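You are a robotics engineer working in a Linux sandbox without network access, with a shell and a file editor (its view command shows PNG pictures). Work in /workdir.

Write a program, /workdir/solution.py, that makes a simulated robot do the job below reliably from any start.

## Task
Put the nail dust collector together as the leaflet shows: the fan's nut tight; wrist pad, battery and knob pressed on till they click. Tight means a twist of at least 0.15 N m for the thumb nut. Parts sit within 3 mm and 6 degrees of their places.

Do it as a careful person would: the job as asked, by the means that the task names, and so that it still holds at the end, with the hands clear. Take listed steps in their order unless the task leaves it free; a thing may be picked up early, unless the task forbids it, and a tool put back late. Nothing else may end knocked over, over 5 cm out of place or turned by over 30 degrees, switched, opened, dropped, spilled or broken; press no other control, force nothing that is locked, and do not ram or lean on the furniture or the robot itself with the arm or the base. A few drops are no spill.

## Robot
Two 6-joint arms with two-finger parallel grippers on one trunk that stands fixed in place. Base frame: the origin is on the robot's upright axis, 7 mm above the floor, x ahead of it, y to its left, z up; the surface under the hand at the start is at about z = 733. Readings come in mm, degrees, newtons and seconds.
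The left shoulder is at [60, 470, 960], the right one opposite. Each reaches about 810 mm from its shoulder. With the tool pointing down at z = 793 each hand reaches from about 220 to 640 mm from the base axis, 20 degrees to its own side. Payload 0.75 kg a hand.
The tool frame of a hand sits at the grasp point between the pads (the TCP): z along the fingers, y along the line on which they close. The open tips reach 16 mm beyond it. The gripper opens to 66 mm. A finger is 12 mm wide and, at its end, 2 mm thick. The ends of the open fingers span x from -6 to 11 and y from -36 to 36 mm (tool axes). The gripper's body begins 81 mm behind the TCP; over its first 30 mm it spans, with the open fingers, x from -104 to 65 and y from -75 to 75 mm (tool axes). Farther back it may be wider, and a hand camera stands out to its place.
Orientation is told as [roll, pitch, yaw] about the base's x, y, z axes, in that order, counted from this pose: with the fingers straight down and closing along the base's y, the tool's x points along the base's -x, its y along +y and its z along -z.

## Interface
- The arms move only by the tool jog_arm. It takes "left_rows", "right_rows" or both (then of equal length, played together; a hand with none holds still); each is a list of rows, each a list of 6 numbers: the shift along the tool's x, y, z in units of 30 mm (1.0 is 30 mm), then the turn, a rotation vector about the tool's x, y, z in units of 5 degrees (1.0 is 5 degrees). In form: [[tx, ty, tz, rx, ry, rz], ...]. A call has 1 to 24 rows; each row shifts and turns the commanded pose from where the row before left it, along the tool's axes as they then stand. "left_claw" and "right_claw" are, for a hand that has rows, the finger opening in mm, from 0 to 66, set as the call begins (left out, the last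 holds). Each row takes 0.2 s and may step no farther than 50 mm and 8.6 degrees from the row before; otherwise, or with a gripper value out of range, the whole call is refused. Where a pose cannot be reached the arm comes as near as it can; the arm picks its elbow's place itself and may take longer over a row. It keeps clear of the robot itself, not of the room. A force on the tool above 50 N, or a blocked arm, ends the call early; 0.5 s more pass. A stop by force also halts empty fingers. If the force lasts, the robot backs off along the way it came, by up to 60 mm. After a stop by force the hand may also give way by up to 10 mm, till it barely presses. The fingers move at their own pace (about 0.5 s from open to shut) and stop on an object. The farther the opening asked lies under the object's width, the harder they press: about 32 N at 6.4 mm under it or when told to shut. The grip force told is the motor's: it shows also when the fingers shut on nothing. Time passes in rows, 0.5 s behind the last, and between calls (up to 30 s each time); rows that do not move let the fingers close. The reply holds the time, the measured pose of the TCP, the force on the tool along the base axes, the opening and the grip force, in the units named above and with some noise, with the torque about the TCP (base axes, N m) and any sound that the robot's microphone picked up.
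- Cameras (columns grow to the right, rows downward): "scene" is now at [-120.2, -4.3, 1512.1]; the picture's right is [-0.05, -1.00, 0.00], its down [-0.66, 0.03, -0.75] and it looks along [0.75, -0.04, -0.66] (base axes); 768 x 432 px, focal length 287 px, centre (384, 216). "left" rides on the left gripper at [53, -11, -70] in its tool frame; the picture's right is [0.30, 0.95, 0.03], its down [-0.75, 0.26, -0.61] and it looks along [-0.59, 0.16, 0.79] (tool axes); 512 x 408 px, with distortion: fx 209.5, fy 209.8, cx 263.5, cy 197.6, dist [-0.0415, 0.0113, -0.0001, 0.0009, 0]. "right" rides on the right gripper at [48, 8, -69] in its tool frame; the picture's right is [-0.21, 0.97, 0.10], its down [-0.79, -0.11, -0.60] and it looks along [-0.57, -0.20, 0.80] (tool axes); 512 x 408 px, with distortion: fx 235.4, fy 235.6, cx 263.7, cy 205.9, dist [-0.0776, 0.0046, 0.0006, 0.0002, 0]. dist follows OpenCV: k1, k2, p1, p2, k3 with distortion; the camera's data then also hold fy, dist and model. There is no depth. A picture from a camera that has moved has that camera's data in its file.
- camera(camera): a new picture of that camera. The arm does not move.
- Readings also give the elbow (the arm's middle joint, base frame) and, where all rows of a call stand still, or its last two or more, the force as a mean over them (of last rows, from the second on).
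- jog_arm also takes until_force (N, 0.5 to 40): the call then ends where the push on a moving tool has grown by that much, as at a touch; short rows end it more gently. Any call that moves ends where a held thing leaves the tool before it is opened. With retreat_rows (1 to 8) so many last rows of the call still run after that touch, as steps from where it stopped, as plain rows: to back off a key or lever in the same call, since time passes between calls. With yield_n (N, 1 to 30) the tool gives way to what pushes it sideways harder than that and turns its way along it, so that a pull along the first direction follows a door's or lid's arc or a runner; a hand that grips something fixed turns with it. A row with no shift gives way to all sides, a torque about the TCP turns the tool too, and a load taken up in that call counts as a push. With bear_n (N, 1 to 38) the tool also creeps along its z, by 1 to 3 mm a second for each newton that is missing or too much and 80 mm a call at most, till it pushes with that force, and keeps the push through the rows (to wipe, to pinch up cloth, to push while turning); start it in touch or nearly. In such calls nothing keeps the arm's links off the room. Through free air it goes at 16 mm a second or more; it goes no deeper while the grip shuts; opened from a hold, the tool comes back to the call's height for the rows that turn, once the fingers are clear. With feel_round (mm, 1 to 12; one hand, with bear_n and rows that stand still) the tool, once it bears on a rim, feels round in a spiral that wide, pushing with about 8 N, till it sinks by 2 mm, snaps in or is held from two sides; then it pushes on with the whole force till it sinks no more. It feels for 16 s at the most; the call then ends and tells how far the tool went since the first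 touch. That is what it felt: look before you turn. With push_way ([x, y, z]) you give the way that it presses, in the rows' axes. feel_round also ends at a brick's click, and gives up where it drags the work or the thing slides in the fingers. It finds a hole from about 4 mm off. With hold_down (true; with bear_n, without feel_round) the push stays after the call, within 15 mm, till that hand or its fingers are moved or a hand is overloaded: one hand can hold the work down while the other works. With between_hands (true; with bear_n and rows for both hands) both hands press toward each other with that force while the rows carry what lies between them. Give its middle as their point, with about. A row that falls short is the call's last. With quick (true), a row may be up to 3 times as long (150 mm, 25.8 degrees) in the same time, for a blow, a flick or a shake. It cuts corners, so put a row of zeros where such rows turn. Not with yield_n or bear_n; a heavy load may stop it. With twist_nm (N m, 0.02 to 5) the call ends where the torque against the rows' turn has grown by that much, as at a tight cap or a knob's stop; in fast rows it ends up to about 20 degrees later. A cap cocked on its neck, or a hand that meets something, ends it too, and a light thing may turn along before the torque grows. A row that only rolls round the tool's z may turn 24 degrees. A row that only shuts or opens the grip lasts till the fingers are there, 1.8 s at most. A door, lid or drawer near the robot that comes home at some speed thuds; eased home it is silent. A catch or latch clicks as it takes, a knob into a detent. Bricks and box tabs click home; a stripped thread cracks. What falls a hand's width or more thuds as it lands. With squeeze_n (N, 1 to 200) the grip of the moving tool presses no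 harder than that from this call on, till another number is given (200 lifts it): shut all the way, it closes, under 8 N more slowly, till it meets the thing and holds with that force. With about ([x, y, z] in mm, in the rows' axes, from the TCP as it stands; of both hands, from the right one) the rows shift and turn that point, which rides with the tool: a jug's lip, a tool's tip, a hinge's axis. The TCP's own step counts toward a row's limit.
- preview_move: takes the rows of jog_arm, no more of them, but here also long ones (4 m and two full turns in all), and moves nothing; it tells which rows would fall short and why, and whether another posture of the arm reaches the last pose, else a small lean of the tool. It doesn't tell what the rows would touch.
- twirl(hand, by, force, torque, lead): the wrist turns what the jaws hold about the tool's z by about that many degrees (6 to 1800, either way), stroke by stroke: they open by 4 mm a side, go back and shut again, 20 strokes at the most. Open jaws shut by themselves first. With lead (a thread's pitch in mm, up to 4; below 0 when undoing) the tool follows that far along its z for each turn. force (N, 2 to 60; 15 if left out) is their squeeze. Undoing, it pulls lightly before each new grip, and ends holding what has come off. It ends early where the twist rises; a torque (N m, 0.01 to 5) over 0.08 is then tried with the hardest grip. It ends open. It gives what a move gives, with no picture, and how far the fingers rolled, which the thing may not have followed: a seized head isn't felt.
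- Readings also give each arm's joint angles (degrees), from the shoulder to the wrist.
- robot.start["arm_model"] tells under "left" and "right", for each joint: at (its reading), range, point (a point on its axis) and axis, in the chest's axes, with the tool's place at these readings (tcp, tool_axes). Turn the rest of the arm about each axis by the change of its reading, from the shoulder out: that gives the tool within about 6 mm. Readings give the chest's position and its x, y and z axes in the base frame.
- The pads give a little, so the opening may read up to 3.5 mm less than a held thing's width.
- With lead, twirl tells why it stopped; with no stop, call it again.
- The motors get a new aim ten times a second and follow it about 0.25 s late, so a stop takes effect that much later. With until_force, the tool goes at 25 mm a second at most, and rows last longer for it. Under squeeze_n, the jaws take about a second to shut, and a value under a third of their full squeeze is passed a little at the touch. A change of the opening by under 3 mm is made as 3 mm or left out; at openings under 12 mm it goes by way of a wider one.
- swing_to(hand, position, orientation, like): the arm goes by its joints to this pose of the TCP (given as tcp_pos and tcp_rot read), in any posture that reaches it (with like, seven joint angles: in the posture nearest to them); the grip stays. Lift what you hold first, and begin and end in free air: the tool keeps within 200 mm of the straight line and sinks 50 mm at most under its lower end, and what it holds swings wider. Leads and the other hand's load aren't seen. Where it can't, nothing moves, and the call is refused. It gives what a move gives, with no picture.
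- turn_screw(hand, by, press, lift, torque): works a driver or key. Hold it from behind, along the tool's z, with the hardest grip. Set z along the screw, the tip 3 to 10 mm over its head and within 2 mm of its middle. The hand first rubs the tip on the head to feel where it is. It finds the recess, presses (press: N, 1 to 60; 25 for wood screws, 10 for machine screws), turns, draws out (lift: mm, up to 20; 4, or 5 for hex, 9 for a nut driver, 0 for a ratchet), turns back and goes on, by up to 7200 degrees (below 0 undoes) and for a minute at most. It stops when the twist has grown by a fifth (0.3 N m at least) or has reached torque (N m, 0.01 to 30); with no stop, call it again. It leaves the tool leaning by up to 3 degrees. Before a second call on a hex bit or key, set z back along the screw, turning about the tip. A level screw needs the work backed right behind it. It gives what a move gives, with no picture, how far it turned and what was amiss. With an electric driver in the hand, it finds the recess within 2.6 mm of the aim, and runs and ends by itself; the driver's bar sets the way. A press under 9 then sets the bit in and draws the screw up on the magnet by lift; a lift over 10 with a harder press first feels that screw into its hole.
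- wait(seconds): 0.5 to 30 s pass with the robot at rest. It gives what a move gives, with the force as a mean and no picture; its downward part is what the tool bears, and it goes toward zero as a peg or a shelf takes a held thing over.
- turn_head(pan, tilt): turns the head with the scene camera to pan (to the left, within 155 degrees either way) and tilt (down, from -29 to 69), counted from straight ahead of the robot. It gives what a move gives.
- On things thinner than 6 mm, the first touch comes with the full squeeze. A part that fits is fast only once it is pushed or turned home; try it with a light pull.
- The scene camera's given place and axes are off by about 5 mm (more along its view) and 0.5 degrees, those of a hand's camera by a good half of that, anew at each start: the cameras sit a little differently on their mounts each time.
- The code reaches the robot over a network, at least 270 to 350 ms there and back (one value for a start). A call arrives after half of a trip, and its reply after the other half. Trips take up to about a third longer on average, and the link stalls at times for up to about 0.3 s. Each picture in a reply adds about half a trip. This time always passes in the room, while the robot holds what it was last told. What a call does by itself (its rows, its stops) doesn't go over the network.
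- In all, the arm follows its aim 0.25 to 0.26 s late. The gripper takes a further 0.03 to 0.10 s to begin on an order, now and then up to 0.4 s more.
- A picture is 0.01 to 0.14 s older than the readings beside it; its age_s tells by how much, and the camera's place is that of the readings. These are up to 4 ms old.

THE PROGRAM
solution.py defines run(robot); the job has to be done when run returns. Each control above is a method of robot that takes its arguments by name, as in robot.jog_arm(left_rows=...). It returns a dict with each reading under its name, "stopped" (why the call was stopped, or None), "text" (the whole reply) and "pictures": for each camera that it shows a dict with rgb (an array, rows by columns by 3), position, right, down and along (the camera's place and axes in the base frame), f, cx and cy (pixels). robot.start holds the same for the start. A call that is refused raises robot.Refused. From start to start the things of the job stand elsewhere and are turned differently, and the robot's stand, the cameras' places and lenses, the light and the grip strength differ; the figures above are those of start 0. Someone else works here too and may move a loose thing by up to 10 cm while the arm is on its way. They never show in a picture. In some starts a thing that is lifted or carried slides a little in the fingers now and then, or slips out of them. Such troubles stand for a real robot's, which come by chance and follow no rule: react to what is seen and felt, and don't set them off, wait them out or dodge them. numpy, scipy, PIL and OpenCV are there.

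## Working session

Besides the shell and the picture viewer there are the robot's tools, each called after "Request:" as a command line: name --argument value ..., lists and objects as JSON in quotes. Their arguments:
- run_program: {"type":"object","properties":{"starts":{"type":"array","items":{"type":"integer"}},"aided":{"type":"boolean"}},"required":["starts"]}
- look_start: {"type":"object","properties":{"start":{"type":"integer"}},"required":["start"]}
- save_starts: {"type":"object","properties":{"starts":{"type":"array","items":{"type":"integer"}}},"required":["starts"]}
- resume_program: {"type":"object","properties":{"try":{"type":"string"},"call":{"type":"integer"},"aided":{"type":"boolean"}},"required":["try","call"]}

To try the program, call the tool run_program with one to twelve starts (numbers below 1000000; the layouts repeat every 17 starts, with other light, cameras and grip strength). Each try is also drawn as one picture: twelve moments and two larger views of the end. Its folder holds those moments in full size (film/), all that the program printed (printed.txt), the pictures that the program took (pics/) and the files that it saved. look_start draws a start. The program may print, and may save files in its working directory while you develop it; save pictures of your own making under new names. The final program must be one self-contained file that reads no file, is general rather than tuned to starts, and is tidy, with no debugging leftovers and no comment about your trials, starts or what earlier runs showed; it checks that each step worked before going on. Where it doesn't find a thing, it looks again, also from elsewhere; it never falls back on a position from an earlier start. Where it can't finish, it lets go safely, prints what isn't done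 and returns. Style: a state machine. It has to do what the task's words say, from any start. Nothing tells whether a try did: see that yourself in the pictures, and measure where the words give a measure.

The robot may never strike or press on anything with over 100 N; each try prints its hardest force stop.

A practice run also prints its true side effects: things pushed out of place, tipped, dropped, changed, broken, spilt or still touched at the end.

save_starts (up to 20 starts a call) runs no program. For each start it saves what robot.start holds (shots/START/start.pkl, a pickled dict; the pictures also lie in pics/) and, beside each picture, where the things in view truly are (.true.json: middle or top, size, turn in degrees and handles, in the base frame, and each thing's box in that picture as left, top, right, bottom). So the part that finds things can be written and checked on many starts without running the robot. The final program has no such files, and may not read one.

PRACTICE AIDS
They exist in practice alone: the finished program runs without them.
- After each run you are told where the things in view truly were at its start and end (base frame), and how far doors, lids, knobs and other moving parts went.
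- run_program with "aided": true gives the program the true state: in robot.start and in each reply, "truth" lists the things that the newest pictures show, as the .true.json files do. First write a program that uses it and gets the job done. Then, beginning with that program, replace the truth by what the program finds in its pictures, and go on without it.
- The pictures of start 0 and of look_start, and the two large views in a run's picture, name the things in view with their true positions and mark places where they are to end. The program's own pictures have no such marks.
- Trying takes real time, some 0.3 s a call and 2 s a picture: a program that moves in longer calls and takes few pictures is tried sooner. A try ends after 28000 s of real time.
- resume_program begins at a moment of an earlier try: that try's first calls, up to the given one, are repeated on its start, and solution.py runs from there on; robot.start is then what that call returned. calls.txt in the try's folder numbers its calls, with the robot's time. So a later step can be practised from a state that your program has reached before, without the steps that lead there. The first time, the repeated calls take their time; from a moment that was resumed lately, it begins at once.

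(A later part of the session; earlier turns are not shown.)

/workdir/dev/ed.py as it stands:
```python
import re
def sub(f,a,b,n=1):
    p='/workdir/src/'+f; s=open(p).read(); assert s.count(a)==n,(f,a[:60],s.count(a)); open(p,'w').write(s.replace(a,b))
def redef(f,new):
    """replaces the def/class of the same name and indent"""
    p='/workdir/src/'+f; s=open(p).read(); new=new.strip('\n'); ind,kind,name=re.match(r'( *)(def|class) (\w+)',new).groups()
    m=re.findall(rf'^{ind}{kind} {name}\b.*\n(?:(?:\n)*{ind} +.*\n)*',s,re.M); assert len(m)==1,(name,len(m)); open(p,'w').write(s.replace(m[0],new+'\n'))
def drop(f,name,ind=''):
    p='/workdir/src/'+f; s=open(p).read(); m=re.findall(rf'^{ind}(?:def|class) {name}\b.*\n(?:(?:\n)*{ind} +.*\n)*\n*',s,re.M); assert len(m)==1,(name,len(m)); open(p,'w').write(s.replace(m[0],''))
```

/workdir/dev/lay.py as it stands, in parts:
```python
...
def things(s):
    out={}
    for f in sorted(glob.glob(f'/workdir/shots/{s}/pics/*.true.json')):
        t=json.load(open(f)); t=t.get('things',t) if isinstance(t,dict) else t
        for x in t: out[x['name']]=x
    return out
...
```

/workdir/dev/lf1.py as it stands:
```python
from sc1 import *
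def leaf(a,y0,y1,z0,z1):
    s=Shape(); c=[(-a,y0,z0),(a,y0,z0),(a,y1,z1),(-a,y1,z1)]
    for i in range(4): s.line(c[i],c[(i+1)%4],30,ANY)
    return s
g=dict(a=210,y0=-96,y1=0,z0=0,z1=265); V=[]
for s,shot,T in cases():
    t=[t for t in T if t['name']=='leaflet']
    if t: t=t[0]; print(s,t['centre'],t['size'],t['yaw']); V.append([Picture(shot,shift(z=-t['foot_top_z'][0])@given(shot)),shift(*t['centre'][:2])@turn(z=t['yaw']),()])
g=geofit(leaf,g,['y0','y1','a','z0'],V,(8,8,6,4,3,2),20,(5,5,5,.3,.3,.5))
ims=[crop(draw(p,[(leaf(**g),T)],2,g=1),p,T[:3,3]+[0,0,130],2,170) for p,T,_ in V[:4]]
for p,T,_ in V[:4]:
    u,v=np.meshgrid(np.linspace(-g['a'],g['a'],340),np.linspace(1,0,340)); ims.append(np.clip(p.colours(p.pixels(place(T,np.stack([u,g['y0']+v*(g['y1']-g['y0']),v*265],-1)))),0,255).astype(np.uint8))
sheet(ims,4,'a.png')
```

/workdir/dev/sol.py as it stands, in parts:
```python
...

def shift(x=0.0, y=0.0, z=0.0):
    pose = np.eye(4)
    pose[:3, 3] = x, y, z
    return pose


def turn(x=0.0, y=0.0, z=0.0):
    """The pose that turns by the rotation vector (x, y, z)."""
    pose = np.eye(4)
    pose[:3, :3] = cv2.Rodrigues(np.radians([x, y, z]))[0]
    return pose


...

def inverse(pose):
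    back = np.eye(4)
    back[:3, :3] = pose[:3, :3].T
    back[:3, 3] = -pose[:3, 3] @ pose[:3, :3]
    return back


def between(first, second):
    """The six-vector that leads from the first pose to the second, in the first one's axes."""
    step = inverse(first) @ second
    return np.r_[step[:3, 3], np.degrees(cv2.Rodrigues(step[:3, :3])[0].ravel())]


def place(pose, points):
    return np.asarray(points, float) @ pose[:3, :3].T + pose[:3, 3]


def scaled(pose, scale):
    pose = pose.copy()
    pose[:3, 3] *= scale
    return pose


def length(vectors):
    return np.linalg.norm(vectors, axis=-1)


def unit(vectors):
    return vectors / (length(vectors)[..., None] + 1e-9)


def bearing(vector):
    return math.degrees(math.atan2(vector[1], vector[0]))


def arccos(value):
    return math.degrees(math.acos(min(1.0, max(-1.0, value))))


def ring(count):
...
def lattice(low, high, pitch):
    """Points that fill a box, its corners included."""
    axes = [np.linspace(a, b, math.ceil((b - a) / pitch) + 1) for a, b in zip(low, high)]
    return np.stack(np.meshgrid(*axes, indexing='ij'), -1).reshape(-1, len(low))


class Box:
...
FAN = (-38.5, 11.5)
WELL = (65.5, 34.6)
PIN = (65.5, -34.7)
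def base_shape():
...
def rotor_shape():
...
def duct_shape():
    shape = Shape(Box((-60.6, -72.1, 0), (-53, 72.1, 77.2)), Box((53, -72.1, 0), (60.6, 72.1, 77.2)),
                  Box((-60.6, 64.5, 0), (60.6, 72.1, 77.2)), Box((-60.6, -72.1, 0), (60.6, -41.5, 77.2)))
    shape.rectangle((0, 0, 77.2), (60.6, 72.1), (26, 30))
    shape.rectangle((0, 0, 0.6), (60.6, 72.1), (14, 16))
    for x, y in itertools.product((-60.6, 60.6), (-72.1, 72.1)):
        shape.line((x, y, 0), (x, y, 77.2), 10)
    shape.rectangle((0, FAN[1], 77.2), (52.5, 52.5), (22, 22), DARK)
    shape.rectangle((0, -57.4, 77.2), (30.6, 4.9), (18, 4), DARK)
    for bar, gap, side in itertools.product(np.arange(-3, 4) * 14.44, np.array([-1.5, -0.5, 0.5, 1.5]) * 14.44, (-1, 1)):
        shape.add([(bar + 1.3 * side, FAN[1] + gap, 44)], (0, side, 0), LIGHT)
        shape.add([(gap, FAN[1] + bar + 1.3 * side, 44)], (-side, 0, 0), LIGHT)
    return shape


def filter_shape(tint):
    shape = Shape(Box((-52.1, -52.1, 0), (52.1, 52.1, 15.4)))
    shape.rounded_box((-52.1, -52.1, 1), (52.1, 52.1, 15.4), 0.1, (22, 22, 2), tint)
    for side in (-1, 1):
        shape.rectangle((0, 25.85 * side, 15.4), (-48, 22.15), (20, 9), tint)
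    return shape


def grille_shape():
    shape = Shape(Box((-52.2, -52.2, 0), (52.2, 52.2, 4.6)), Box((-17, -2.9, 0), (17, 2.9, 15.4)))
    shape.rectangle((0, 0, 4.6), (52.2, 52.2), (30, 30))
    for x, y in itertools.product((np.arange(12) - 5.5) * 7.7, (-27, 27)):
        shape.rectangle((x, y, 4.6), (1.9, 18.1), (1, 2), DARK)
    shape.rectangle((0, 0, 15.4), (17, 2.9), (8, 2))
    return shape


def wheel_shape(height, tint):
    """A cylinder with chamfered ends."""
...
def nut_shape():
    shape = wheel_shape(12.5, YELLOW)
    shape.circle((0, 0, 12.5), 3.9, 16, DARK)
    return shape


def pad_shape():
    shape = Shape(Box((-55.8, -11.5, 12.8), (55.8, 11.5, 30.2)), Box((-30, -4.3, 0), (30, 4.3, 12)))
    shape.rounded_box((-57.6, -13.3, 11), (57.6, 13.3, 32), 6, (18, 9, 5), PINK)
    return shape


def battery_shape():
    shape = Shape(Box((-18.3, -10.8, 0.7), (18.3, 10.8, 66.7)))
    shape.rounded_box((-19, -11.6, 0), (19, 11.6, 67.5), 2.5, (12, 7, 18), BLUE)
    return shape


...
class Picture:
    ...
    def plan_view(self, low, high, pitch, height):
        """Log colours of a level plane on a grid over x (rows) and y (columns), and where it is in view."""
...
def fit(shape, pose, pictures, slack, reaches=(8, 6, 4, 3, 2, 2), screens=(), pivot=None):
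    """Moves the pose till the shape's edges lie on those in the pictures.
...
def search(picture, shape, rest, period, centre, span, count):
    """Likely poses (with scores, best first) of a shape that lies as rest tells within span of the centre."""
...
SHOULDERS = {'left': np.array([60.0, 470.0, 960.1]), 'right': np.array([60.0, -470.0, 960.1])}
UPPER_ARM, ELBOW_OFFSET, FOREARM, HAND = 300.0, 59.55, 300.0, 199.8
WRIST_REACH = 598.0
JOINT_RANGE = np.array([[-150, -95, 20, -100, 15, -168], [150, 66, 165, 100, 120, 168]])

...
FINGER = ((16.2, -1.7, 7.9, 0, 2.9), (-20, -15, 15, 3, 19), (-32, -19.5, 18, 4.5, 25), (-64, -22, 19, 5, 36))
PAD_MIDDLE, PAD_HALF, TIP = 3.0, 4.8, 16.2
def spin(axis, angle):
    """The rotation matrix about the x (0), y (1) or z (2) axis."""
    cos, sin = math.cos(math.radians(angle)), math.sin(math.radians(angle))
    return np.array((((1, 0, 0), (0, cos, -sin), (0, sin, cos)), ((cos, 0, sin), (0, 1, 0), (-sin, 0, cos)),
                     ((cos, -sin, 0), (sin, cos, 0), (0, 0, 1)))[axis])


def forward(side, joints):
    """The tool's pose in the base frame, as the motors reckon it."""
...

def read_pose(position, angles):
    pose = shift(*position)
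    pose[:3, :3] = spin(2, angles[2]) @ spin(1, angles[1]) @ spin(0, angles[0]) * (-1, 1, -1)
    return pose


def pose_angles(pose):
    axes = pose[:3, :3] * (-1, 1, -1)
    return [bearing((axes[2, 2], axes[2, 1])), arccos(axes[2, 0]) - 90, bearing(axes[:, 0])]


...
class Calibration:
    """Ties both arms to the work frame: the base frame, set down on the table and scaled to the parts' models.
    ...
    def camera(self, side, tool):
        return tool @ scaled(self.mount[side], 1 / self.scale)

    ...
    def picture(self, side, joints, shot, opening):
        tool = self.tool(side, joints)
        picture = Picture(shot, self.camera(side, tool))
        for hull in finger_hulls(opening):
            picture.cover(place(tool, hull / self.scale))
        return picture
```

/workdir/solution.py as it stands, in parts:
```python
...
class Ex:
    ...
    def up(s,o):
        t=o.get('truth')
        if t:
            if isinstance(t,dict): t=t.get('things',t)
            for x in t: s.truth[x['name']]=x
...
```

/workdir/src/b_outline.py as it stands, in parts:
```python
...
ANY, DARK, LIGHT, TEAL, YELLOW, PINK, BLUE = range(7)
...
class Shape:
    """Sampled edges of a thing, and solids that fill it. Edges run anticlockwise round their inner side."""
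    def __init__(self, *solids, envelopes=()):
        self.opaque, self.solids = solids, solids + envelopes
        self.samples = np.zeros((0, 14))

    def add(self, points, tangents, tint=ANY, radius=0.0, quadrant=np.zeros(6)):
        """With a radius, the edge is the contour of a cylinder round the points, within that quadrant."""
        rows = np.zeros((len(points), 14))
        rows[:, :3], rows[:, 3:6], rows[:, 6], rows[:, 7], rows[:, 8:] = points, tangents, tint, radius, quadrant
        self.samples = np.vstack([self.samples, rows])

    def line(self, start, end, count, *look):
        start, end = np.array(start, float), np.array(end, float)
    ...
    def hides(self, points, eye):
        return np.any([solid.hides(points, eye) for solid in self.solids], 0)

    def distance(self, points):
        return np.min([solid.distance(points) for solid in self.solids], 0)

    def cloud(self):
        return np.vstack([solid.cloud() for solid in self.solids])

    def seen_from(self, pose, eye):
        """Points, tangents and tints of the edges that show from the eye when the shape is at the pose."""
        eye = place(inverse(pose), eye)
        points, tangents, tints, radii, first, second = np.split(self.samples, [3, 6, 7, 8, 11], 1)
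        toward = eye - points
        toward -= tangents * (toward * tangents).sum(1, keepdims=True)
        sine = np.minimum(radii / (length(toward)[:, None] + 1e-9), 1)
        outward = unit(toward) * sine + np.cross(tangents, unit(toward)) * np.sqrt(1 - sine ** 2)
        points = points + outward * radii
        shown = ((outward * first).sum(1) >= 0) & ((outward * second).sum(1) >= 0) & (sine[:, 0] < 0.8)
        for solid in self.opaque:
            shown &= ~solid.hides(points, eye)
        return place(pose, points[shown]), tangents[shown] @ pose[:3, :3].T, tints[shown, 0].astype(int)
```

View /workdir/pics/a.png

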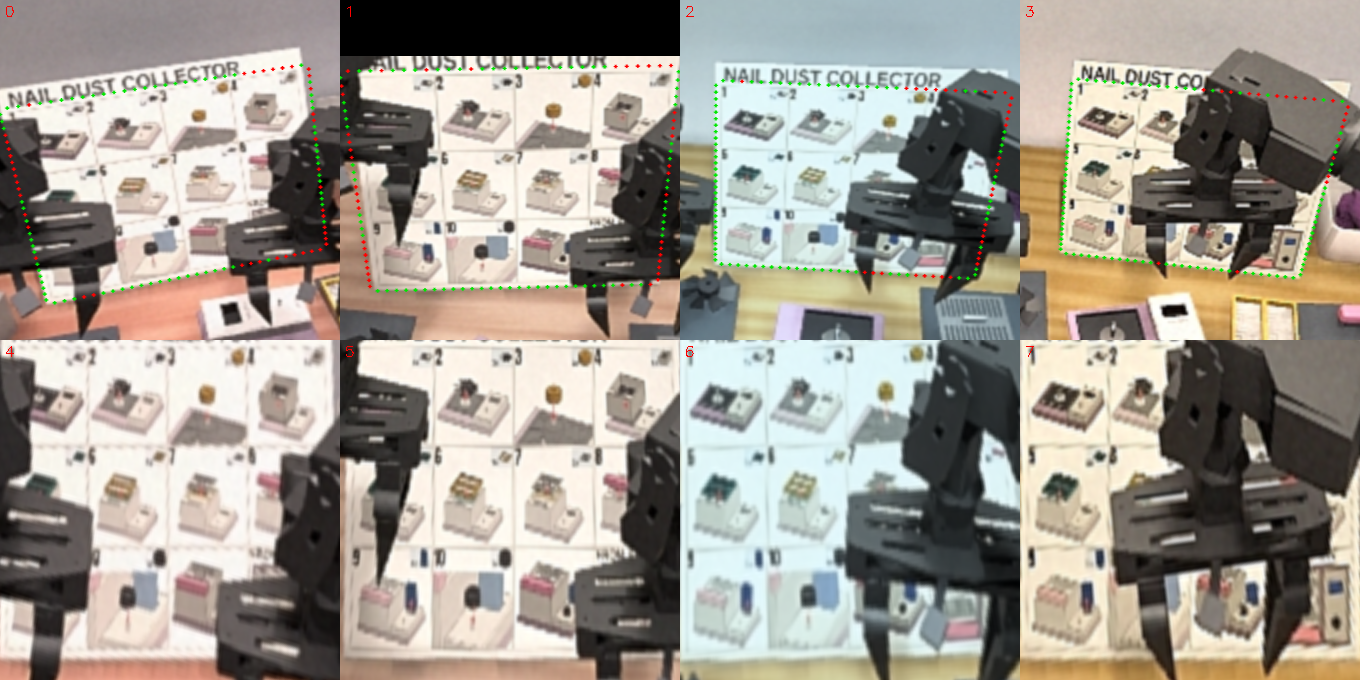

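```bash
cd /workdir/dev; sed -i 's/30,ANY/30,LIGHT/; s/y1=0,/y1=56,/; s/\[.y0.,.y1.,.a.,.z0.\]/["y0","y1","a"]/' lf1.py; python lf1.py | tail -1
python - <<'E'
from ed import *
sub('b_outline.py','np.zeros((0, 14))','np.zeros((0, 15))')
redef('b_outline.py','''
    def add(self, points, tangents, tint=ANY, radius=0.0, quadrant=np.zeros(6)):
        """With a radius, the edge is the contour of a cylinder round the points, within that quadrant."""
        rows = np.full((len(points), 15), float(self.fine))
        rows[:, :3], rows[:, 3:6], rows[:, 6], rows[:, 7], rows[:, 8:14] = points, tangents, tint, radius, quadrant
        self.samples = np.vstack([self.samples, rows])
''')
sub('b_outline.py','''np.zeros((0, 15))
''','''np.zeros((0, 15))
        self.fine = False  # edges added while this is set show only from near by
''')
sub('b_outline.py','first, second = np.split(self.samples, [3, 6, 7, 8, 11], 1)','first, second, fine = np.split(self.samples, [3, 6, 7, 8, 11, 14], 1)')
sub('b_outline.py','''        for solid in self.opaque:''','''        shown &= (fine[:, 0] == 0) | (length(eye) < 550)
        for solid in self.opaque:''')
sub('c_parts.py','''    for bar, gap, side''','''    shape.fine = True
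    for bar, gap, side''')
sub('c_parts.py','''    for x, y in itertools.product((np.arange(12)''','''    shape.fine = True
    for x, y in itertools.product((np.arange(12)''')
redef('a_geometry.py','''
def inverse(pose):
    back = np.zeros(pose.shape)
    back[..., :3, :3] = pose[..., :3, :3].swapaxes(-1, -2)
    back[..., :3, 3:] = -back[..., :3, :3] @ pose[..., :3, 3:]
    back[..., 3, 3] = 1
    return back
''')
sub('a_geometry.py','    pose[:3, 3] *= scale','    pose[..., :3, 3] *= scale')
redef('a_geometry.py','''
def bearing(vector):
    return np.degrees(np.arctan2(vector[1], vector[0]))
''')
redef('a_geometry.py','''
def arccos(value):
    return np.degrees(np.arccos(np.clip(value, -1, 1)))
''')
redef('e_calibration.py','''
def backward(side, poses):
    """The joint angles for which forward() gives these poses; out of reach, the elbow comes out straight."""
    wrist = poses[..., :3, 3] - poses[..., :3, 2] * HAND - SHOULDERS[side]
    reach, upper = length(wrist), math.hypot(ELBOW_OFFSET, UPPER_ARM)
    rise = 90 - arccos(wrist[..., 2] / reach)
    shoulder = bearing((ELBOW_OFFSET, UPPER_ARM)) - rise - arccos((upper ** 2 + reach ** 2 - FOREARM ** 2) / (2 * upper * reach))
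    dip = arccos((FOREARM ** 2 + reach ** 2 - upper ** 2) / (2 * FOREARM * reach)) - rise
    outward = unit(wrist * (1, 1, 0))
    along = outward * np.cos(np.radians(dip))[..., None] - UP * np.sin(np.radians(dip))[..., None]
    across = np.cross(UP, outward)
    hand = np.stack([along, across, np.cross(along, across)], -2) @ poses[..., :3, :3]
    return np.stack([bearing((wrist[..., 0], wrist[..., 1])), shoulder, 90 + dip - shoulder,
                     bearing((-hand[..., 2, 2], hand[..., 1, 2])), arccos(hand[..., 0, 2]),
                     bearing((-hand[..., 0, 0], hand[..., 0, 1]))], -1)
''')
sub('a_geometry.py','def shift(','UP = np.array([0.0, 0.0, 1.0])\n\n\ndef shift(')
sub('e_calibration.py','''WRIST_REACH = 598.0
JOINT_RANGE = np.array([[-150, -95, 20, -100, 15, -168], [150, 66, 165, 100, 120, 168]])''','''JOINT_RANGE = np.array([[-150, -95, 24, -120, 14, -172], [150, 66, 165, 120, 121, 172]])''')
redef('e_calibration.py','''
    def joints(self, side, tools):
        """The joint readings at which the tool is at these poses."""
        poses = shift(*self.MIDDLE, self.table) @ scaled(inverse(shift(*self.MIDDLE)) @ tools, self.scale)
        return backward(side, inverse(self.stand[side]) @ poses) - self.zeros[side]
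''')
sub('e_calibration.py','def read_pose','''def leeway(joints):
    """How far the joint that is nearest to an end of its working range is from it."""
    return np.minimum(joints - JOINT_RANGE[0], JOINT_RANGE[1] - joints).min(-1)


def read_pose''')
E
cd ../src; cat >> c_parts.py <<'E'


def leaflet_point(across, up):
    """The point of the leaflet's face at these shares of its width and height."""
    return np.array([420 * across - 210, 153 * up - 97, 265 * up])


def leaflet_shape():
    shape = Shape(*(Box(leaflet_point(0, up) - (12, 12, 0), (222, 100, 265 * up + 45)) for up in np.arange(7) / 7))
    corners = [leaflet_point(*corner) for corner in ((0, 0), (1, 0), (1, 1), (0, 1))]
    for i in range(4):
        shape.line(corners[i], corners[(i + 1) % 4], (30, 16)[i % 2], LIGHT)
    return shape


# A way for a part to lie on a level surface: its pose over the middle of its footprint, and the
# turn about the vertical after which it looks the same again.
Rest = namedtuple('Rest', 'pose period')
# The tool's pose in the part's frame, the part's width there, and the cost of choosing this grasp.
Grasp = namedtuple('Grasp', 'pose width cost')
# seat: the pose in the host's frame; turns: the yaws that it may have there; entry: how far above the
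# seat it meets its guide; hold: how it is fastened.
Part = namedtuple('Part', 'shape rests grasps host seat turns entry hold')


def grasps(point, bite, width, yaws, tilts=range(-50, 51, 10), cost=0.0, tilt_cost=1.0):
    """Grasps from above with the fingertips `bite` beyond the point, tilted about the closing line."""
    found = []
    for yaw, tilt in itertools.product(yaws, tilts):
        sag = PAD_HALF * abs(math.sin(math.radians(tilt))) - bite * (1 - math.cos(math.radians(tilt)))
        pose = shift(*point) @ shift(z=max(sag, 0)) @ turn(z=yaw) @ turn(y=180 + tilt) @ shift(-PAD_MIDDLE, 0, bite - TIP)
        found.append(Grasp(pose, width, cost + tilt_cost * (tilt / 30) ** 2))
    return found


def upright(period):
    return [Rest(np.eye(4), period)]


def filter_part(tint, height):
    return Part(filter_shape(tint), upright(180), grasps((0, 0, 11.4), 4, 7.4, HALVES), 'duct', shift(0, FAN[1], height),
                HALVES, 77.2 - height, None)


ROUND, HALVES = range(0, 360, 15), (0, 180)
PARTS = {
    'base': Part(base_shape(), upright(360), grasps((*FAN, 41), 12, 7.6, (-42, -27, -12, 3, 18, 138, 153, 168, 183, 198)),
                 None, None, None, 0, None),
    'rotor': Part(rotor_shape(), upright(360 / 7), grasps((0, 0, 15.7), 3.5, 32.6, ROUND), 'base', shift(*FAN, 21.8),
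                  ROUND, 31.7, None),
    'nut': Part(nut_shape(), upright(0), grasps((0, 0, 7.5), 5, 26.6, ROUND), 'base', shift(*FAN, 41), ROUND, 12.5, 'screw'),
    'duct': Part(duct_shape(), upright(360),
                 [grasp for point, width, yaws in (((56.5, -5, 65), 8, (90, 270)), ((-56.5, -5, 65), 8, (90, 270)),
                                                   ((0, 68.1, 65), 8, HALVES), ((0, -56.5, 65), 31, HALVES))
                  for grasp in grasps(point, 12, width, yaws, range(-40, 41, 10))],
                 'base', shift(FAN[0], 0, 17.1), (0,), 5.4, None),
    'teal filter': filter_part(TEAL, 44),
    'yellow filter': filter_part(YELLOW, 59.4),
    'grille': Part(grille_shape(), upright(180), grasps((0, 0, 11), 4.2, 5.8, HALVES), 'duct', shift(0, FAN[1], 74.8),
                   HALVES, 2.4, None),
    'pad': Part(pad_shape(), upright(180), grasps((0, 0, 22), 7, 26.6, HALVES), 'duct', shift(0, -57.4, 66.2),
                HALVES, 11, 'click'),
    'battery': Part(battery_shape(), [Rest(shift(0, -33.7, 11.6) @ turn(x=-90), 180)] + upright(180),
                    grasps((0, 0, 50), 7, 38.4, (90, 270), range(-120, 121, 10), tilt_cost=0.1)
                    + grasps((0, 0, 55), 10, 23.2, HALVES), 'base', shift(*WELL, 20), (0,), 20.4, 'click'),
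    'knob': Part(wheel_shape(17.4, DARK), upright(0), grasps((0, 0, 11), 6, 26.8, ROUND), 'base', shift(*PIN, 40.4),
                 ROUND, 9.1, 'click'),
}
SHAPES = {'leaflet': leaflet_shape(), **{name: part.shape for name, part in PARTS.items()}}
E
cat > f_arm.py <<'E'


# ---------------------------------------------------------------- moving an arm

class Setback(Exception):
    """A step that did not work out, and from which the job can go on another way."""


class Arm:
    """Drives one arm by its joints.

    The joints stick and rest off their aim. Coming in along the same short run-up makes that offset (lag)
    repeat, so that it can be measured and aimed off."""
    RUN_UP = np.array([0.8, -3.5, -1.2, 1.2, 3.5, 1.2])
    STIFFNESS = np.array([4.5, 4.5, 5.0, 2.0, 2.0, 2.0])  # N m per degree

    def __init__(self, robot, side, calibration):
        self.robot, self.side, self.calibration = robot, side, calibration
        self.home = backward(side, shift(300, 450 * np.sign(SHOULDERS[side][1]), 1050) @ turn(y=180))
        self.lag = np.array([0.2, 0.2, 0.0, 0.2, 0.3, 0.2])
        self.heard = ''
        self.read(robot.start)
        self.lose_aim()

    def read(self, reply):
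        self.joints = backward(self.side, read_pose(reply[self.side + '_tcp_pos'], reply[self.side + '_tcp_rot']))
        self.opening = max(0.0, reply[self.side + '_grip_width'])
        self.force = np.array(reply[self.side + '_wrist_force'])
        self.heard += reply['text']

    def lose_aim(self):
        """After a move that ended by itself, the pose that the motors aim at is only roughly known."""
        self.aim, self.aim_known = self.joints, False

    @property
    def tool(self):
        return self.calibration.tool(self.side, self.joints)

    def solve(self, tools):
        return self.calibration.joints(self.side, tools)

    def shot(self):
        return self.robot.camera(camera=self.side)['pictures'][self.side]

    def look(self):
        return self.calibration.picture(self.side, self.joints, self.shot(), self.opening)

    def swing(self, joints):
        pose, sign = forward(self.side, joints), -np.sign(SHOULDERS[self.side][1])
        self.read(self.robot.swing_to(hand=self.side, position=pose[:3, 3].tolist(), orientation=np.array(pose_angles(pose)).tolist(),
                                      like=np.insert(joints * (sign, 1, 1, sign, 1, sign), 2, 0).tolist()))
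        self.aim, self.aim_known = joints, True
        if np.abs(self.joints - joints).max() > 6:
            self.lose_aim()
            raise Setback('the arm did not get there')

    def follow(self, waypoints, pace=30.0, opening=None, pause=1):
        """Moves the aim through these joint angles by at most `pace` mm a row."""
        poses = [forward(self.side, self.aim)]
        for start, end in zip([self.aim] + waypoints, waypoints):
            for count in itertools.count(1):
                leg = [forward(self.side, joints) for joints in np.linspace(start, end, count + 1)]
                steps = np.array([between(*pair) for pair in zip(leg, leg[1:])])
                if length(steps[:, :3]).max() <= pace and length(steps[:, 3:]).max() <= 8.4:
                    break
            poses += leg[1:]
        rows = [(between(*pair) / (30, 30, 30, 5, 5, 5)).tolist() for pair in zip(poses, poses[1:])] + [[0.0] * 6] * pause
        claw = {} if opening is None else {self.side + '_claw': float(np.clip(opening, 0, 66))}
        for first in range(0, len(rows), 24):
            reply = self.robot.jog_arm(**{self.side + '_rows': rows[first:first + 24]}, **claw)
            self.read(reply)
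            if reply['stopped'] or 'out of reach' in reply['text']:
                self.lose_aim()
                raise Setback(reply['stopped'] or 'out of reach')
        self.aim = ([self.aim] + waypoints)[-1]

    def grip(self, opening):
        self.follow([], opening=opening, pause=5)

    def land(self, goal):
        """Comes down to the goal along the run-up."""
        aim = self.solve(goal) - self.lag
        self.follow([aim + self.RUN_UP * share for share in (1, 1, 0.7, 0.45, 0.2, 0)])

    def settle(self, goal, tolerance, point=None, tries=6):
        """Lands in free air again and again, till the point that rides with the tool is over its place at the goal."""
        point = goal[:3, 3] if point is None else point
        for attempt in range(tries):
            self.land(goal)
            self.lag += (self.joints - self.aim - self.lag) * (0.5 if attempt else 1)
            miss = place(self.tool @ inverse(goal), point) - point
            if length(miss[:2]) < tolerance * (1 + attempt / 6) and abs(miss[2]) < 1 + tolerance:
                break
        note('settle', attempt + 1, miss)  #DEV
        return miss

    def slide(self, vector, pace=8.0, opening=None):
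        """Moves the aim along a straight line."""
        start = self.calibration.tool(self.side, self.aim)
        shares = np.linspace(0, 1, math.ceil(length(vector) / 10) + 1)[1:]
        line = [self.solve(shift(*np.multiply(vector, share)) @ start) for share in shares]
        self.follow([np.clip(joints, JOINT_RANGE[0] - 2, JOINT_RANGE[1] + 2) for joints in line], pace, opening)

    def strain(self, force, point):
        """How far the aim has to lie beyond the joints for the tool to push with this force at this point."""
        local = place(inverse(self.tool), point)
        motion = np.array([place(self.calibration.tool(self.side, self.joints + step), local) - point for step in np.eye(6) * 0.1])
        return np.degrees(motion @ force / 0.1) / 1000 / self.STIFFNESS
E
cat > g_bench.py <<'E'


# ---------------------------------------------------------------- the bench

def hand_cloud(opening):
    """Points on the fingers, and round the gripper's body, its camera and the wrist with some room to spare."""
    sections = np.array(FINGER)[::-1]
    finger = [(np.interp(z, sections[:, 0], sections[:, i]), np.interp(z, sections[:, 0], sections[:, j]) + opening / 2, z)
              for z in (TIP, 4, -8, -20, -32, -48, -64) for i in (1, 2) for j in (3, 4)]
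    return np.vstack([finger, np.multiply(finger, (1, -1, 1)), lattice((-110, -80, -118), (70, 80, -75), 45),
                      lattice((35, -35, -55), (72, 35, -55), 40), lattice((-45, -45, -240), (45, 45, -160), 90)])


class Bench:
    """Where the things are, and where the table is free."""
    LOW, HIGH, PITCH = np.array([200.0, -640.0]), np.array([840.0, 640.0]), 4.0

    def __init__(self):
        self.poses = {}
        self.fitted = []
        self.overview = None

    def move(self, name, pose):
        """Notes a new pose; the base and what is fitted to it move as one."""
        change = pose @ inverse(self.poses.setdefault(name, pose))
        for other in self.fitted if name in self.fitted else [name]:
            self.poses[other] = change @ self.poses[other]

    def others(self, *names):
        return [(SHAPES[name], pose) for name, pose in self.poses.items() if name not in names]

    def clearance(self, frames, cloud, *ignored):
        """For each frame, how far the cloud placed there stays from the table and from the things."""
        points = cloud @ frames[:, :3, :3].swapaxes(1, 2) + frames[:, None, :3, 3]
        least = np.minimum(5 * points[..., 2].min(1), 40)
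        for shape, pose in self.others(*ignored):
            corners = place(pose, shape.cloud())
            near = ((points > corners.min(0) - 40) & (points < corners.max(0) + 40)).all(2)
            np.minimum.at(least, np.nonzero(near)[0], shape.distance(place(inverse(pose), points[near])))
        return least

    def candidates(self, name, screens):
        """Poses at which the overview seems to show the thing, best first, leaving out what the screens explain."""
        shape, found = SHAPES[name], []
        for rest, y in itertools.product(PARTS[name].rests, (-380, 0, 380)):
            for score, pose in search(self.overview, shape, *rest, (520, y), (290, 200), 6):
                inner = place(pose, (shape.cloud() + shape.cloud().mean(0)) / 2)
                ground = inner - (inner - self.overview.eye) * ((inner[:, 2] - 1) / (inner[:, 2] - self.overview.eye[2]))[:, None]
                taken = [screen.hides(place(inverse(at), ground), place(inverse(at), self.overview.eye)) for screen, at in screens]
                if np.mean(np.any(taken, 0)) < 0.5 and self.sample(self.table, pose[:3, 3]):
                    match = fit(shape, pose, [self.overview], (8, 8, 0.1, 0.1, 0.1, 6), (3, 2, 2))
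                    found.append((score + 0.3 * match.share, match.pose))
        return [pose for _, pose in sorted(found, key=lambda item: -item[0])]

    def survey(self, picture, known=()):
        """Takes in a picture of the scene camera; the poses of the known things are kept."""
        self.overview = picture
        self.map_surfaces()
        self.poses = {name: self.poses[name] for name in known}
        if 'leaflet' not in known:
            self.poses['leaflet'] = self.find_leaflet()
        for name in ('base', 'yellow filter', 'teal filter', 'duct', 'pad', 'battery', 'nut', 'grille', 'rotor', 'knob'):
            found = [] if name in known else self.candidates(name, self.others())
            if found:
                self.poses[name] = found[0]

    def find_leaflet(self):
        shape = SHAPES['leaflet']
        guesses = [pose for y in (-200, 0, 200) for _, pose in search(self.overview, shape, turn(z=-125), 70, (760, y), (170, 110), 2)]
        return max((fit(shape, pose, [self.overview], (30, 30, 3, 0.3, 0.3, 8)) for pose in guesses),
                   key=lambda match: match.share * match.count).pose

    def map_surfaces(self):
        """Sorts the table into bare wood and plain board, by colour and smoothness."""
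        colours, shown = self.overview.plan_view(self.LOW, self.HIGH, self.PITCH, 0)
        colours = cv2.GaussianBlur(colours, (0, 0), 0.7)
        hue = colours - colours.mean(2, keepdims=True)
        warmth = hue[..., 0] - hue[..., 2]
        middle = np.s_[20:-20, 50:-50]
        wood_hue = np.median(hue[middle][warmth[middle] > np.percentile(warmth[middle], 70)], 0)
        slate_hue = np.median(hue[middle][warmth[middle] < np.percentile(warmth[middle], 40)], 0)
        apart = length(wood_hue - slate_hue)
        self.wood = cv2.morphologyEx(((length(hue - wood_hue) < 0.35 * apart) & shown).astype(np.uint8), cv2.MORPH_OPEN, np.ones((3, 3)))
        _, labels, stats, _ = cv2.connectedComponentsWithStats(self.wood)
        pieces = [label for label in np.unique(labels[middle]) if label and stats[label, cv2.CC_STAT_AREA] > 400]
        self.table = cv2.fillConvexPoly(np.zeros_like(self.wood), cv2.convexHull(np.argwhere(np.isin(labels, pieces))[:, ::-1].copy()), 1)
        rough = cv2.morphologyEx(colours.mean(2), cv2.MORPH_GRADIENT, np.ones((3, 3)))
        self.wood &= self.table
        self.slate = ((length(hue - slate_hue) < 0.25 * apart) & (rough < 0.1)).astype(np.uint8) & self.table

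    def sample(self, layer, points):
        cells = np.clip(np.rint((points[..., :2] - self.LOW) / self.PITCH), 0, np.array(layer.shape) - 1).astype(int)
        return layer[cells[..., 0], cells[..., 1]]

    def room(self, name, surface):
        """For each cell, how far that surface is free round it once the named thing is lifted."""
        free = surface.copy()
        for other in sorted(self.poses, key=lambda other: other != name):
            points = place(self.poses[other], SHAPES[other].cloud())
            if other == name == 'base':
                eye = self.overview.eye
                points = np.vstack([points, eye + (points - eye) * (eye[2] / (eye[2] - points[:, 2:]))])
            elif other == name:
                continue
            hull = cv2.convexHull(np.rint((points[:, :2] - self.LOW) / self.PITCH).astype(np.int32)[:, ::-1].copy())
            cv2.fillConvexPoly(free, hull, int(other == name))
            cv2.polylines(free, [hull], True, int(other == name), 4)
        return cv2.distanceTransform(np.pad(free, 1), cv2.DIST_L2, 5)[1:-1, 1:-1] * self.PITCH
E
cd ../dev; cat > hook.py <<'E'
import pickle, time, traceback
np.set_printoptions(precision=1, suppress=True, linewidth=200)
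LOG, NOTES, TRUTH = [], [], {}
def note(*a):
    NOTES.append('%d ' % (len(LOG) - 1) + ' '.join('%.2f' % x if isinstance(x, float) else str(x) for x in a))
def keep(*a): LOG[-1][2].setdefault('marks', []).append(a)
def true(name): return next((t for n, t in TRUTH.items() if name.split()[0] in n.split() and 'board' not in n), None)
def true_rel(name, host='base'):
    t, b = true(name), true(host)
    if not t or not b: return None
    s = true('base')['size'][0] / 208
    return 'TRUE', spin(2, -b['yaw']) @ (np.array(t['centre']) - [*b['centre'][:2], b['foot_top_z'][0]]) / s, (t['yaw'] - b['yaw'] + 180) % 360 - 180, t['tilt']
class Tap:
    def __init__(s, r): s.r = r; s.start = r.start; s.Refused = r.Refused; s.add('start', {}, r.start)
    def add(s, n, k, o):
        LOG.append((n, k, o))
        for t in o.get('truth') or (): TRUTH[t['name']] = t
    def __getattr__(s, n):
        def f(**k):
            try: o = getattr(s.r, n)(**k)
            except s.Refused as e: note('REFUSED', n, e); raise
            s.add(n, k, o); return o
        return f
main = run
def run(robot):
    t = time.process_time()
    try: main(Tap(robot))
    except Exception: note(traceback.format_exc()); print(traceback.format_exc()[-600:])
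    note('cpu', time.process_time() - t)
    pickle.dump(LOG, open('log.pkl', 'wb')); open('notes.txt', 'w').write('\n'.join(NOTES) + '\n')
E
cat > t_survey.py <<'E'
def run(robot):
    c = Calibration(robot.start); arms = [Arm(robot, s, c) for s in SHOULDERS]
    for a in arms: a.swing(a.home)
    robot.turn_head(pan=0, tilt=48); robot.camera(camera='scene')
E
cat > build.py <<'E'
import glob,sys,re
src=''.join(open(f).read() for f in sorted(glob.glob('/workdir/src/*.py')))
open('/workdir/dev/sol.py','w').write(src+'\ndef note(*a): pass\ndef keep(*a): pass\n')
if sys.argv[1:]==['final']: open('/workdir/solution.py','w').write(re.sub(r'.*#DEV\n','',src))
elif len(sys.argv)>1: open('/workdir/solution.py','w').write(src+''.join('\n\n'+open('/workdir/dev/'+f).read() for f in sys.argv[1:]))
E
python build.py t_survey.py hook.py; python -c "
from dv import *
q=np.array([-30,20,70,25,60,-100.]); print(backward('left',forward('left',q)), backward('left',np.stack([forward('left',q)]*2)).shape, between(read_pose([0,0,0],pose_angles(forward('left',q))),forward('left',q)), len(hand_cloud(30)))"
```

```text
[0.67 0.55 0.78 0.85 0.72] a=211.1, y0=-87.9, y1=58.5, z0=0.0, z1=265.0Traceback (most recent call last):
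  File "<string>", line 2, in <module>
    from dv import *
  File "/workdir/dev/dv.py", line 1, in <module>
    from sol import *
  File "/workdir/dev/sol.py", line 347, in <module>
    'base': Part(base_shape(), upright(360), grasps((*FAN, 41), 12, 7.6, (-42, -27, -12, 3, 18, 138, 153, 168, 183, 198)),
                                             ~~~~~~^^^^^^^^^^^^^^^^^^^^^^^^^^^^^^^^^^^^^^^^^^^^^^^^^^^^^^^^^^^^^^^^^^^^^^
  File "/workdir/dev/sol.py", line 330, in grasps
    sag = PAD_HALF * abs(math.sin(math.radians(tilt))) - bite * (1 - math.cos(math.radians(tilt)))
          ^^^^^^^^
NameError: name 'PAD_HALF' is not defined
```

Request:
run_program --starts '[21,22,26,29,33,35]' --aided true

```text
start 21: the program crashed; ended at 0 s after 0 calls; force stops 0; side effects: none; picture: runs/009_start21/film.png
truly, at the start (base frame, mm): dust collector base middle [421.0, 32.0, 766.0], turned 107.0 degrees; black fan rotor middle [640.0, -331.0, 755.0], turned -90.0 degrees; white fan duct middle [485.0, 457.0, 784.0], turned -76.0 degrees; teal carbon filter middle [389.0, -204.0, 752.0], turned -109.0 degrees; yellow pleated filter middle [437.0, 261.0, 753.0], turned 101.0 degrees; metal grille middle [627.0, -80.0, 751.0], turned 86.0 degrees; thumb nut middle [363.0, 153.0, 746.0], turned -176.0 degrees; pink wrist pad middle [707.0, -268.0, 758.0], turned -14.0 degrees; blue battery pack middle [490.0, -273.0, 757.0], turned -31.0 degrees; black speed knob middle [633.0, 258.0, 754.0], turned 179.0 degrees; filter board middle [484.0, 336.0, 749.0], turned -72.0 degrees
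truly, at the end (base frame, mm): dust collector base middle [421.0, 32.0, 766.0], turned 107.0 degrees; black fan rotor middle [640.0, -331.0, 755.0], turned -90.0 degrees; white fan duct middle [485.0, 457.0, 784.0], turned -76.0 degrees; teal carbon filter middle [389.0, -204.0, 752.0], turned -109.0 degrees; yellow pleated filter middle [437.0, 261.0, 753.0], turned 101.0 degrees; metal grille middle [627.0, -80.0, 751.0], turned 86.0 degrees; thumb nut middle [363.0, 153.0, 746.0], turned -176.0 degrees; pink wrist pad middle [707.0, -268.0, 758.0], turned -14.0 degrees; blue battery pack middle [490.0, -273.0, 757.0], turned -31.0 degrees; black speed knob middle [633.0, 258.0, 754.0], turned 179.0 degrees; filter board middle [484.0, 336.0, 749.0], turned -72.0 degrees
Traceback (most recent call last):
  File "solution.py", line 347, in <module>
    'base': Part(base_shape(), upright(360), grasps((*FAN, 41), 12, 7.6, (-42, -27, -12, 3, 18, 138, 153, 168, 183, 198)),
                                             ~~~~~~^^^^^^^^^^^^^^^^^^^^^^^^^^^^^^^^^^^^^^^^^^^^^^^^^^^^^^^^^^^^^^^^^^^^^^
  File "solution.py", line 330, in grasps
    sag = PAD_HALF * abs(math.sin(math.radians(tilt))) - bite * (1 - math.cos(math.radians(tilt)))
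          ^^^^^^^^
NameError: name 'PAD_HALF' is not defined

start 22: the program crashed; ended at 0 s after 0 calls; force stops 0; side effects: none; picture: runs/009_start22/film.png
truly, at the start (base frame, mm): dust collector base middle [350.0, -159.0, 763.0], turned 15.0 degrees; black fan rotor middle [562.0, 35.0, 752.0], turned 172.0 degrees; white fan duct middle [618.0, 172.0, 780.0], turned -30.0 degrees; teal carbon filter middle [354.0, -504.0, 751.0], turned 89.0 degrees; yellow pleated filter middle [312.0, -349.0, 751.0], turned 150.0 degrees; metal grille middle [533.0, -366.0, 751.0], turned -40.0 degrees; thumb nut middle [345.0, 93.0, 749.0], turned -116.0 degrees; pink wrist pad middle [521.0, -521.0, 760.0], turned -95.0 degrees; blue battery pack middle [388.0, 291.0, 754.0], turned 73.0 degrees; black speed knob middle [606.0, -573.0, 746.0], turned -180.0 degrees; duct board middle [463.0, 176.0, 744.0], turned -98.0 degrees; filter board middle [428.0, -450.0, 746.0], turned -95.0 degrees
truly, at the end (base frame, mm): dust collector base middle [350.0, -159.0, 763.0], turned 15.0 degrees; black fan rotor middle [562.0, 35.0, 752.0], turned 172.0 degrees; white fan duct middle [618.0, 172.0, 780.0], turned -30.0 degrees; teal carbon filter middle [354.0, -504.0, 751.0], turned 89.0 degrees; yellow pleated filter middle [312.0, -349.0, 751.0], turned 150.0 degrees; metal grille middle [533.0, -366.0, 751.0], turned -40.0 degrees; thumb nut middle [345.0, 93.0, 749.0], turned -116.0 degrees; pink wrist pad middle [521.0, -521.0, 760.0], turned -95.0 degrees; blue battery pack middle [388.0, 291.0, 754.0], turned 73.0 degrees; black speed knob middle [606.0, -573.0, 746.0], turned -180.0 degrees; duct board middle [463.0, 176.0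, 744.0], turned -98.0 degrees; filter board middle [428.0, -450.0, 746.0], turned -95.0 degrees
Traceback (most recent call last):
  File "solution.py", line 347, in <module>
    'base': Part(base_shape(), upright(360), grasps((*FAN, 41), 12, 7.6, (-42, -27, -12, 3, 18, 138, 153, 168, 183, 198)),
                                             ~~~~~~^^^^^^^^^^^^^^^^^^^^^^^^^^^^^^^^^^^^^^^^^^^^^^^^^^^^^^^^^^^^^^^^^^^^^^
  File "solution.py", line 330, in grasps
    sag = PAD_HALF * abs(math.sin(math.radians(tilt))) - bite * (1 - math.cos(math.radians(tilt)))
          ^^^^^^^^
NameError: name 'PAD_HALF' is not defined

start 26: the program crashed; ended at 0 s after 0 calls; force stops 0; side effects: none; picture: runs/009_start26/film.png
truly, at the start (base frame, mm): dust collector base middle [370.0, 97.0, 768.0], turned -119.0 degrees; black fan rotor middle [439.0, 290.0, 757.0], turned -79.0 degrees; white fan duct middle [501.0, 506.0, 784.0], turned 54.0 degrees; teal carbon filter middle [342.0, -139.0, 755.0], turned 87.0 degrees; yellow pleated filter middle [356.0, -309.0, 755.0], turned -39.0 degrees; metal grille middle [474.0, -150.0, 755.0], turned -177.0 degrees; thumb nut middle [463.0, -304.0, 753.0], turned 118.0 degrees; pink wrist pad middle [556.0, -283.0, 763.0], turned 70.0 degrees; blue battery pack middle [275.0, 398.0, 759.0], turned -30.0 degrees; black speed knob middle [262.0, 329.0, 756.0], turned 156.0 degrees; filter board middle [413.0, -205.0, 750.0], turned -86.0 degrees; duct board middle [375.0, 386.0, 748.0], turned -90.0 degrees; leaflet middle [690.0, 127.0, 874.0], turned -81.0 degrees
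truly, at the end (base frame, mm): dust collector base middle [370.0, 97.0, 768.0], turned -119.0 degrees; black fan rotor middle [439.0, 290.0, 757.0], turned -79.0 degrees; white fan duct middle [501.0, 506.0, 784.0], turned 54.0 degrees; teal carbon filter middle [342.0, -139.0, 755.0], turned 87.0 degrees; yellow pleated filter middle [356.0, -309.0, 755.0], turned -39.0 degrees; metal grille middle [474.0, -150.0, 755.0], turned -177.0 degrees; thumb nut middle [463.0, -304.0, 753.0], turned 118.0 degrees; pink wrist pad middle [556.0, -283.0, 763.0], turned 70.0 degrees; blue battery pack middle [275.0, 398.0, 759.0], turned -30.0 degrees; black speed knob middle [262.0, 329.0, 756.0], turned 156.0 degrees; filter board middle [413.0, -205.0, 750.0], turned -86.0 degrees; duct board middle [375.0, 386.0, 748.0], turned -90.0 degrees; leaflet middle [690.0, 127.0, 874.0], turned -81.0 degrees
Traceback (most recent call last):
  File "solution.py", line 347, in <module>
    'base': Part(base_shape(), upright(360), grasps((*FAN, 41), 12, 7.6, (-42, -27, -12, 3, 18, 138, 153, 168, 183, 198)),
                                             ~~~~~~^^^^^^^^^^^^^^^^^^^^^^^^^^^^^^^^^^^^^^^^^^^^^^^^^^^^^^^^^^^^^^^^^^^^^^
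  File "solution.py", line 330, in grasps
    sag = PAD_HALF * abs(math.sin(math.radians(tilt))) - bite * (1 - math.cos(math.radians(tilt)))
          ^^^^^^^^
NameError: name 'PAD_HALF' is not defined

start 29: the program crashed; ended at 0 s after 0 calls; force stops 0; side effects: none; picture: runs/009_start29/film.png
truly, at the start (base frame, mm): dust collector base middle [546.0, -40.0, 770.0], turned -85.0 degrees; black fan rotor middle [639.0, 132.0, 759.0], turned 35.0 degrees; white fan duct middle [642.0, 371.0, 788.0], turned -41.0 degrees; teal carbon filter middle [367.0, -254.0, 757.0], turned 66.0 degrees; yellow pleated filter middle [411.0, -455.0, 757.0], turned -175.0 degrees; metal grille middle [569.0, -263.0, 757.0], turned -21.0 degrees; thumb nut middle [378.0, -19.0, 750.0], turned -64.0 degrees; pink wrist pad middle [588.0, -436.0, 765.0], turned -104.0 degrees; blue battery pack middle [505.0, 327.0, 761.0], turned 91.0 degrees; black speed knob middle [731.0, -353.0, 752.0], turned -31.0 degrees; duct board middle [551.0, 234.0, 751.0], turned -90.0 degrees
truly, at the end (base frame, mm): dust collector base middle [546.0, -40.0, 770.0], turned -85.0 degrees; black fan rotor middle [639.0, 132.0, 759.0], turned 35.0 degrees; white fan duct middle [642.0, 371.0, 788.0], turned -41.0 degrees; teal carbon filter middle [367.0, -254.0, 757.0], turned 66.0 degrees; yellow pleated filter middle [411.0, -455.0, 757.0], turned -175.0 degrees; metal grille middle [569.0, -263.0, 757.0], turned -21.0 degrees; thumb nut middle [378.0, -19.0, 750.0], turned -64.0 degrees; pink wrist pad middle [588.0, -436.0, 765.0], turned -104.0 degrees; blue battery pack middle [505.0, 327.0, 761.0], turned 91.0 degrees; black speed knob middle [731.0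, -353.0, 752.0], turned -31.0 degrees; duct board middle [551.0, 234.0, 751.0], turned -90.0 degrees
Traceback (most recent call last):
  File "solution.py", line 347, in <module>
    'base': Part(base_shape(), upright(360), grasps((*FAN, 41), 12, 7.6, (-42, -27, -12, 3, 18, 138, 153, 168, 183, 198)),
                                             ~~~~~~^^^^^^^^^^^^^^^^^^^^^^^^^^^^^^^^^^^^^^^^^^^^^^^^^^^^^^^^^^^^^^^^^^^^^^
  File "solution.py", line 330, in grasps
    sag = PAD_HALF * abs(math.sin(math.radians(tilt))) - bite * (1 - math.cos(math.radians(tilt)))
          ^^^^^^^^
NameError: name 'PAD_HALF' is not defined

start 33: the program crashed; ended at 0 s after 0 calls; force stops 0; side effects: none; picture: runs/009_start33/film.png
truly, at the start (base frame, mm): dust collector base middle [420.0, -72.0, 765.0], turned 175.0 degrees; black fan rotor middle [573.0, 52.0, 754.0], turned 19.0 degrees; white fan duct middle [610.0, 270.0, 781.0], turned -59.0 degrees; teal carbon filter middle [341.0, -312.0, 752.0], turned -162.0 degrees; yellow pleated filter middle [488.0, -329.0, 752.0], turned 81.0 degrees; metal grille middle [344.0, -465.0, 752.0], turned 163.0 degrees; thumb nut middle [442.0, -438.0, 751.0], turned -119.0 degrees; pink wrist pad middle [517.0, -460.0, 762.0], turned 90.0 degrees; blue battery pack middle [391.0, 185.0, 756.0], turned 0.0 degrees; black speed knob middle [369.0, 54.0, 753.0], turned -31.0 degrees; duct board middle [479.0, 168.0, 746.0], turned -96.0 degrees; filter board middle [418.0, -397.0, 748.0], turned -90.0 degrees
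truly, at the end (base frame, mm): dust collector base middle [420.0, -72.0, 765.0], turned 175.0 degrees; black fan rotor middle [573.0, 52.0, 754.0], turned 19.0 degrees; white fan duct middle [610.0, 270.0, 781.0], turned -59.0 degrees; teal carbon filter middle [341.0, -312.0, 752.0], turned -162.0 degrees; yellow pleated filter middle [488.0, -329.0, 752.0], turned 81.0 degrees; metal grille middle [344.0, -465.0, 752.0], turned 163.0 degrees; thumb nut middle [442.0, -438.0, 751.0], turned -119.0 degrees; pink wrist pad middle [517.0, -460.0, 762.0], turned 90.0 degrees; blue battery pack middle [391.0, 185.0, 756.0], turned 0.0 degrees; black speed knob middle [369.0, 54.0, 753.0], turned -31.0 degrees; duct board middle [479.0, 168.0, 746.0], turned -96.0 degrees; filter board middle [418.0, -397.0, 748.0], turned -90.0 degrees
Traceback (most recent call last):
  File "solution.py", line 347, in <module>
    'base': Part(base_shape(), upright(360), grasps((*FAN, 41), 12, 7.6, (-42, -27, -12, 3, 18, 138, 153, 168, 183, 198)),
                                             ~~~~~~^^^^^^^^^^^^^^^^^^^^^^^^^^^^^^^^^^^^^^^^^^^^^^^^^^^^^^^^^^^^^^^^^^^^^^
  File "solution.py", line 330, in grasps
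    sag = PAD_HALF * abs(math.sin(math.radians(tilt))) - bite * (1 - math.cos(math.radians(tilt)))
          ^^^^^^^^
NameError: name 'PAD_HALF' is not defined

start 35: the program crashed; ended at 0 s after 0 calls; force stops 0; side effects: none; picture: runs/009_start35/film.png
truly, at the start (base frame, mm): dust collector base middle [479.0, -39.0, 763.0], turned -87.0 degrees; black fan rotor middle [563.0, 155.0, 751.0], turned 128.0 degrees; white fan duct middle [584.0, 414.0, 779.0], turned 15.0 degrees; teal carbon filter middle [333.0, -243.0, 749.0], turned 163.0 degrees; yellow pleated filter middle [402.0, -399.0, 749.0], turned -147.0 degrees; metal grille middle [538.0, -219.0, 749.0], turned 148.0 degrees; thumb nut middle [300.0, 8.0, 742.0], turned -158.0 degrees; pink wrist pad middle [641.0, -392.0, 757.0], turned -96.0 degrees; blue battery pack middle [378.0, 266.0, 753.0], turned 81.0 degrees; black speed knob middle [679.0, -263.0, 745.0], turned 56.0 degrees; filter board middle [490.0, -317.0, 745.0], turned -83.0 degrees; duct board middle [458.0, 260.0, 743.0], turned -91.0 degrees
truly, at the end (base frame, mm): dust collector base middle [479.0, -39.0, 763.0], turned -87.0 degrees; black fan rotor middle [563.0, 155.0, 751.0], turned 128.0 degrees; white fan duct middle [584.0, 414.0, 779.0], turned 15.0 degrees; teal carbon filter middle [333.0, -243.0, 749.0], turned 163.0 degrees; yellow pleated filter middle [402.0, -399.0, 749.0], turned -147.0 degrees; metal grille middle [538.0, -219.0, 749.0], turned 148.0 degrees; thumb nut middle [300.0, 8.0, 742.0], turned -158.0 degrees; pink wrist pad middle [641.0, -392.0, 757.0], turned -96.0 degrees; blue battery pack middle [378.0, 266.0, 753.0], turned 81.0 degrees; black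 speed knob middle [679.0, -263.0, 745.0], turned 56.0 degrees; filter board middle [490.0, -317.0, 745.0], turned -83.0 degrees; duct board middle [458.0, 260.0, 743.0], turned -91.0 degrees
Traceback (most recent call last):
  File "solution.py", line 347, in <module>
    'base': Part(base_shape(), upright(360), grasps((*FAN, 41), 12, 7.6, (-42, -27, -12, 3, 18, 138, 153, 168, 183, 198)),
                                             ~~~~~~^^^^^^^^^^^^^^^^^^^^^^^^^^^^^^^^^^^^^^^^^^^^^^^^^^^^^^^^^^^^^^^^^^^^^^
  File "solution.py", line 330, in grasps
    sag = PAD_HALF * abs(math.sin(math.radians(tilt))) - bite * (1 - math.cos(math.radians(tilt)))
          ^^^^^^^^
NameError: name 'PAD_HALF' is not defined
```

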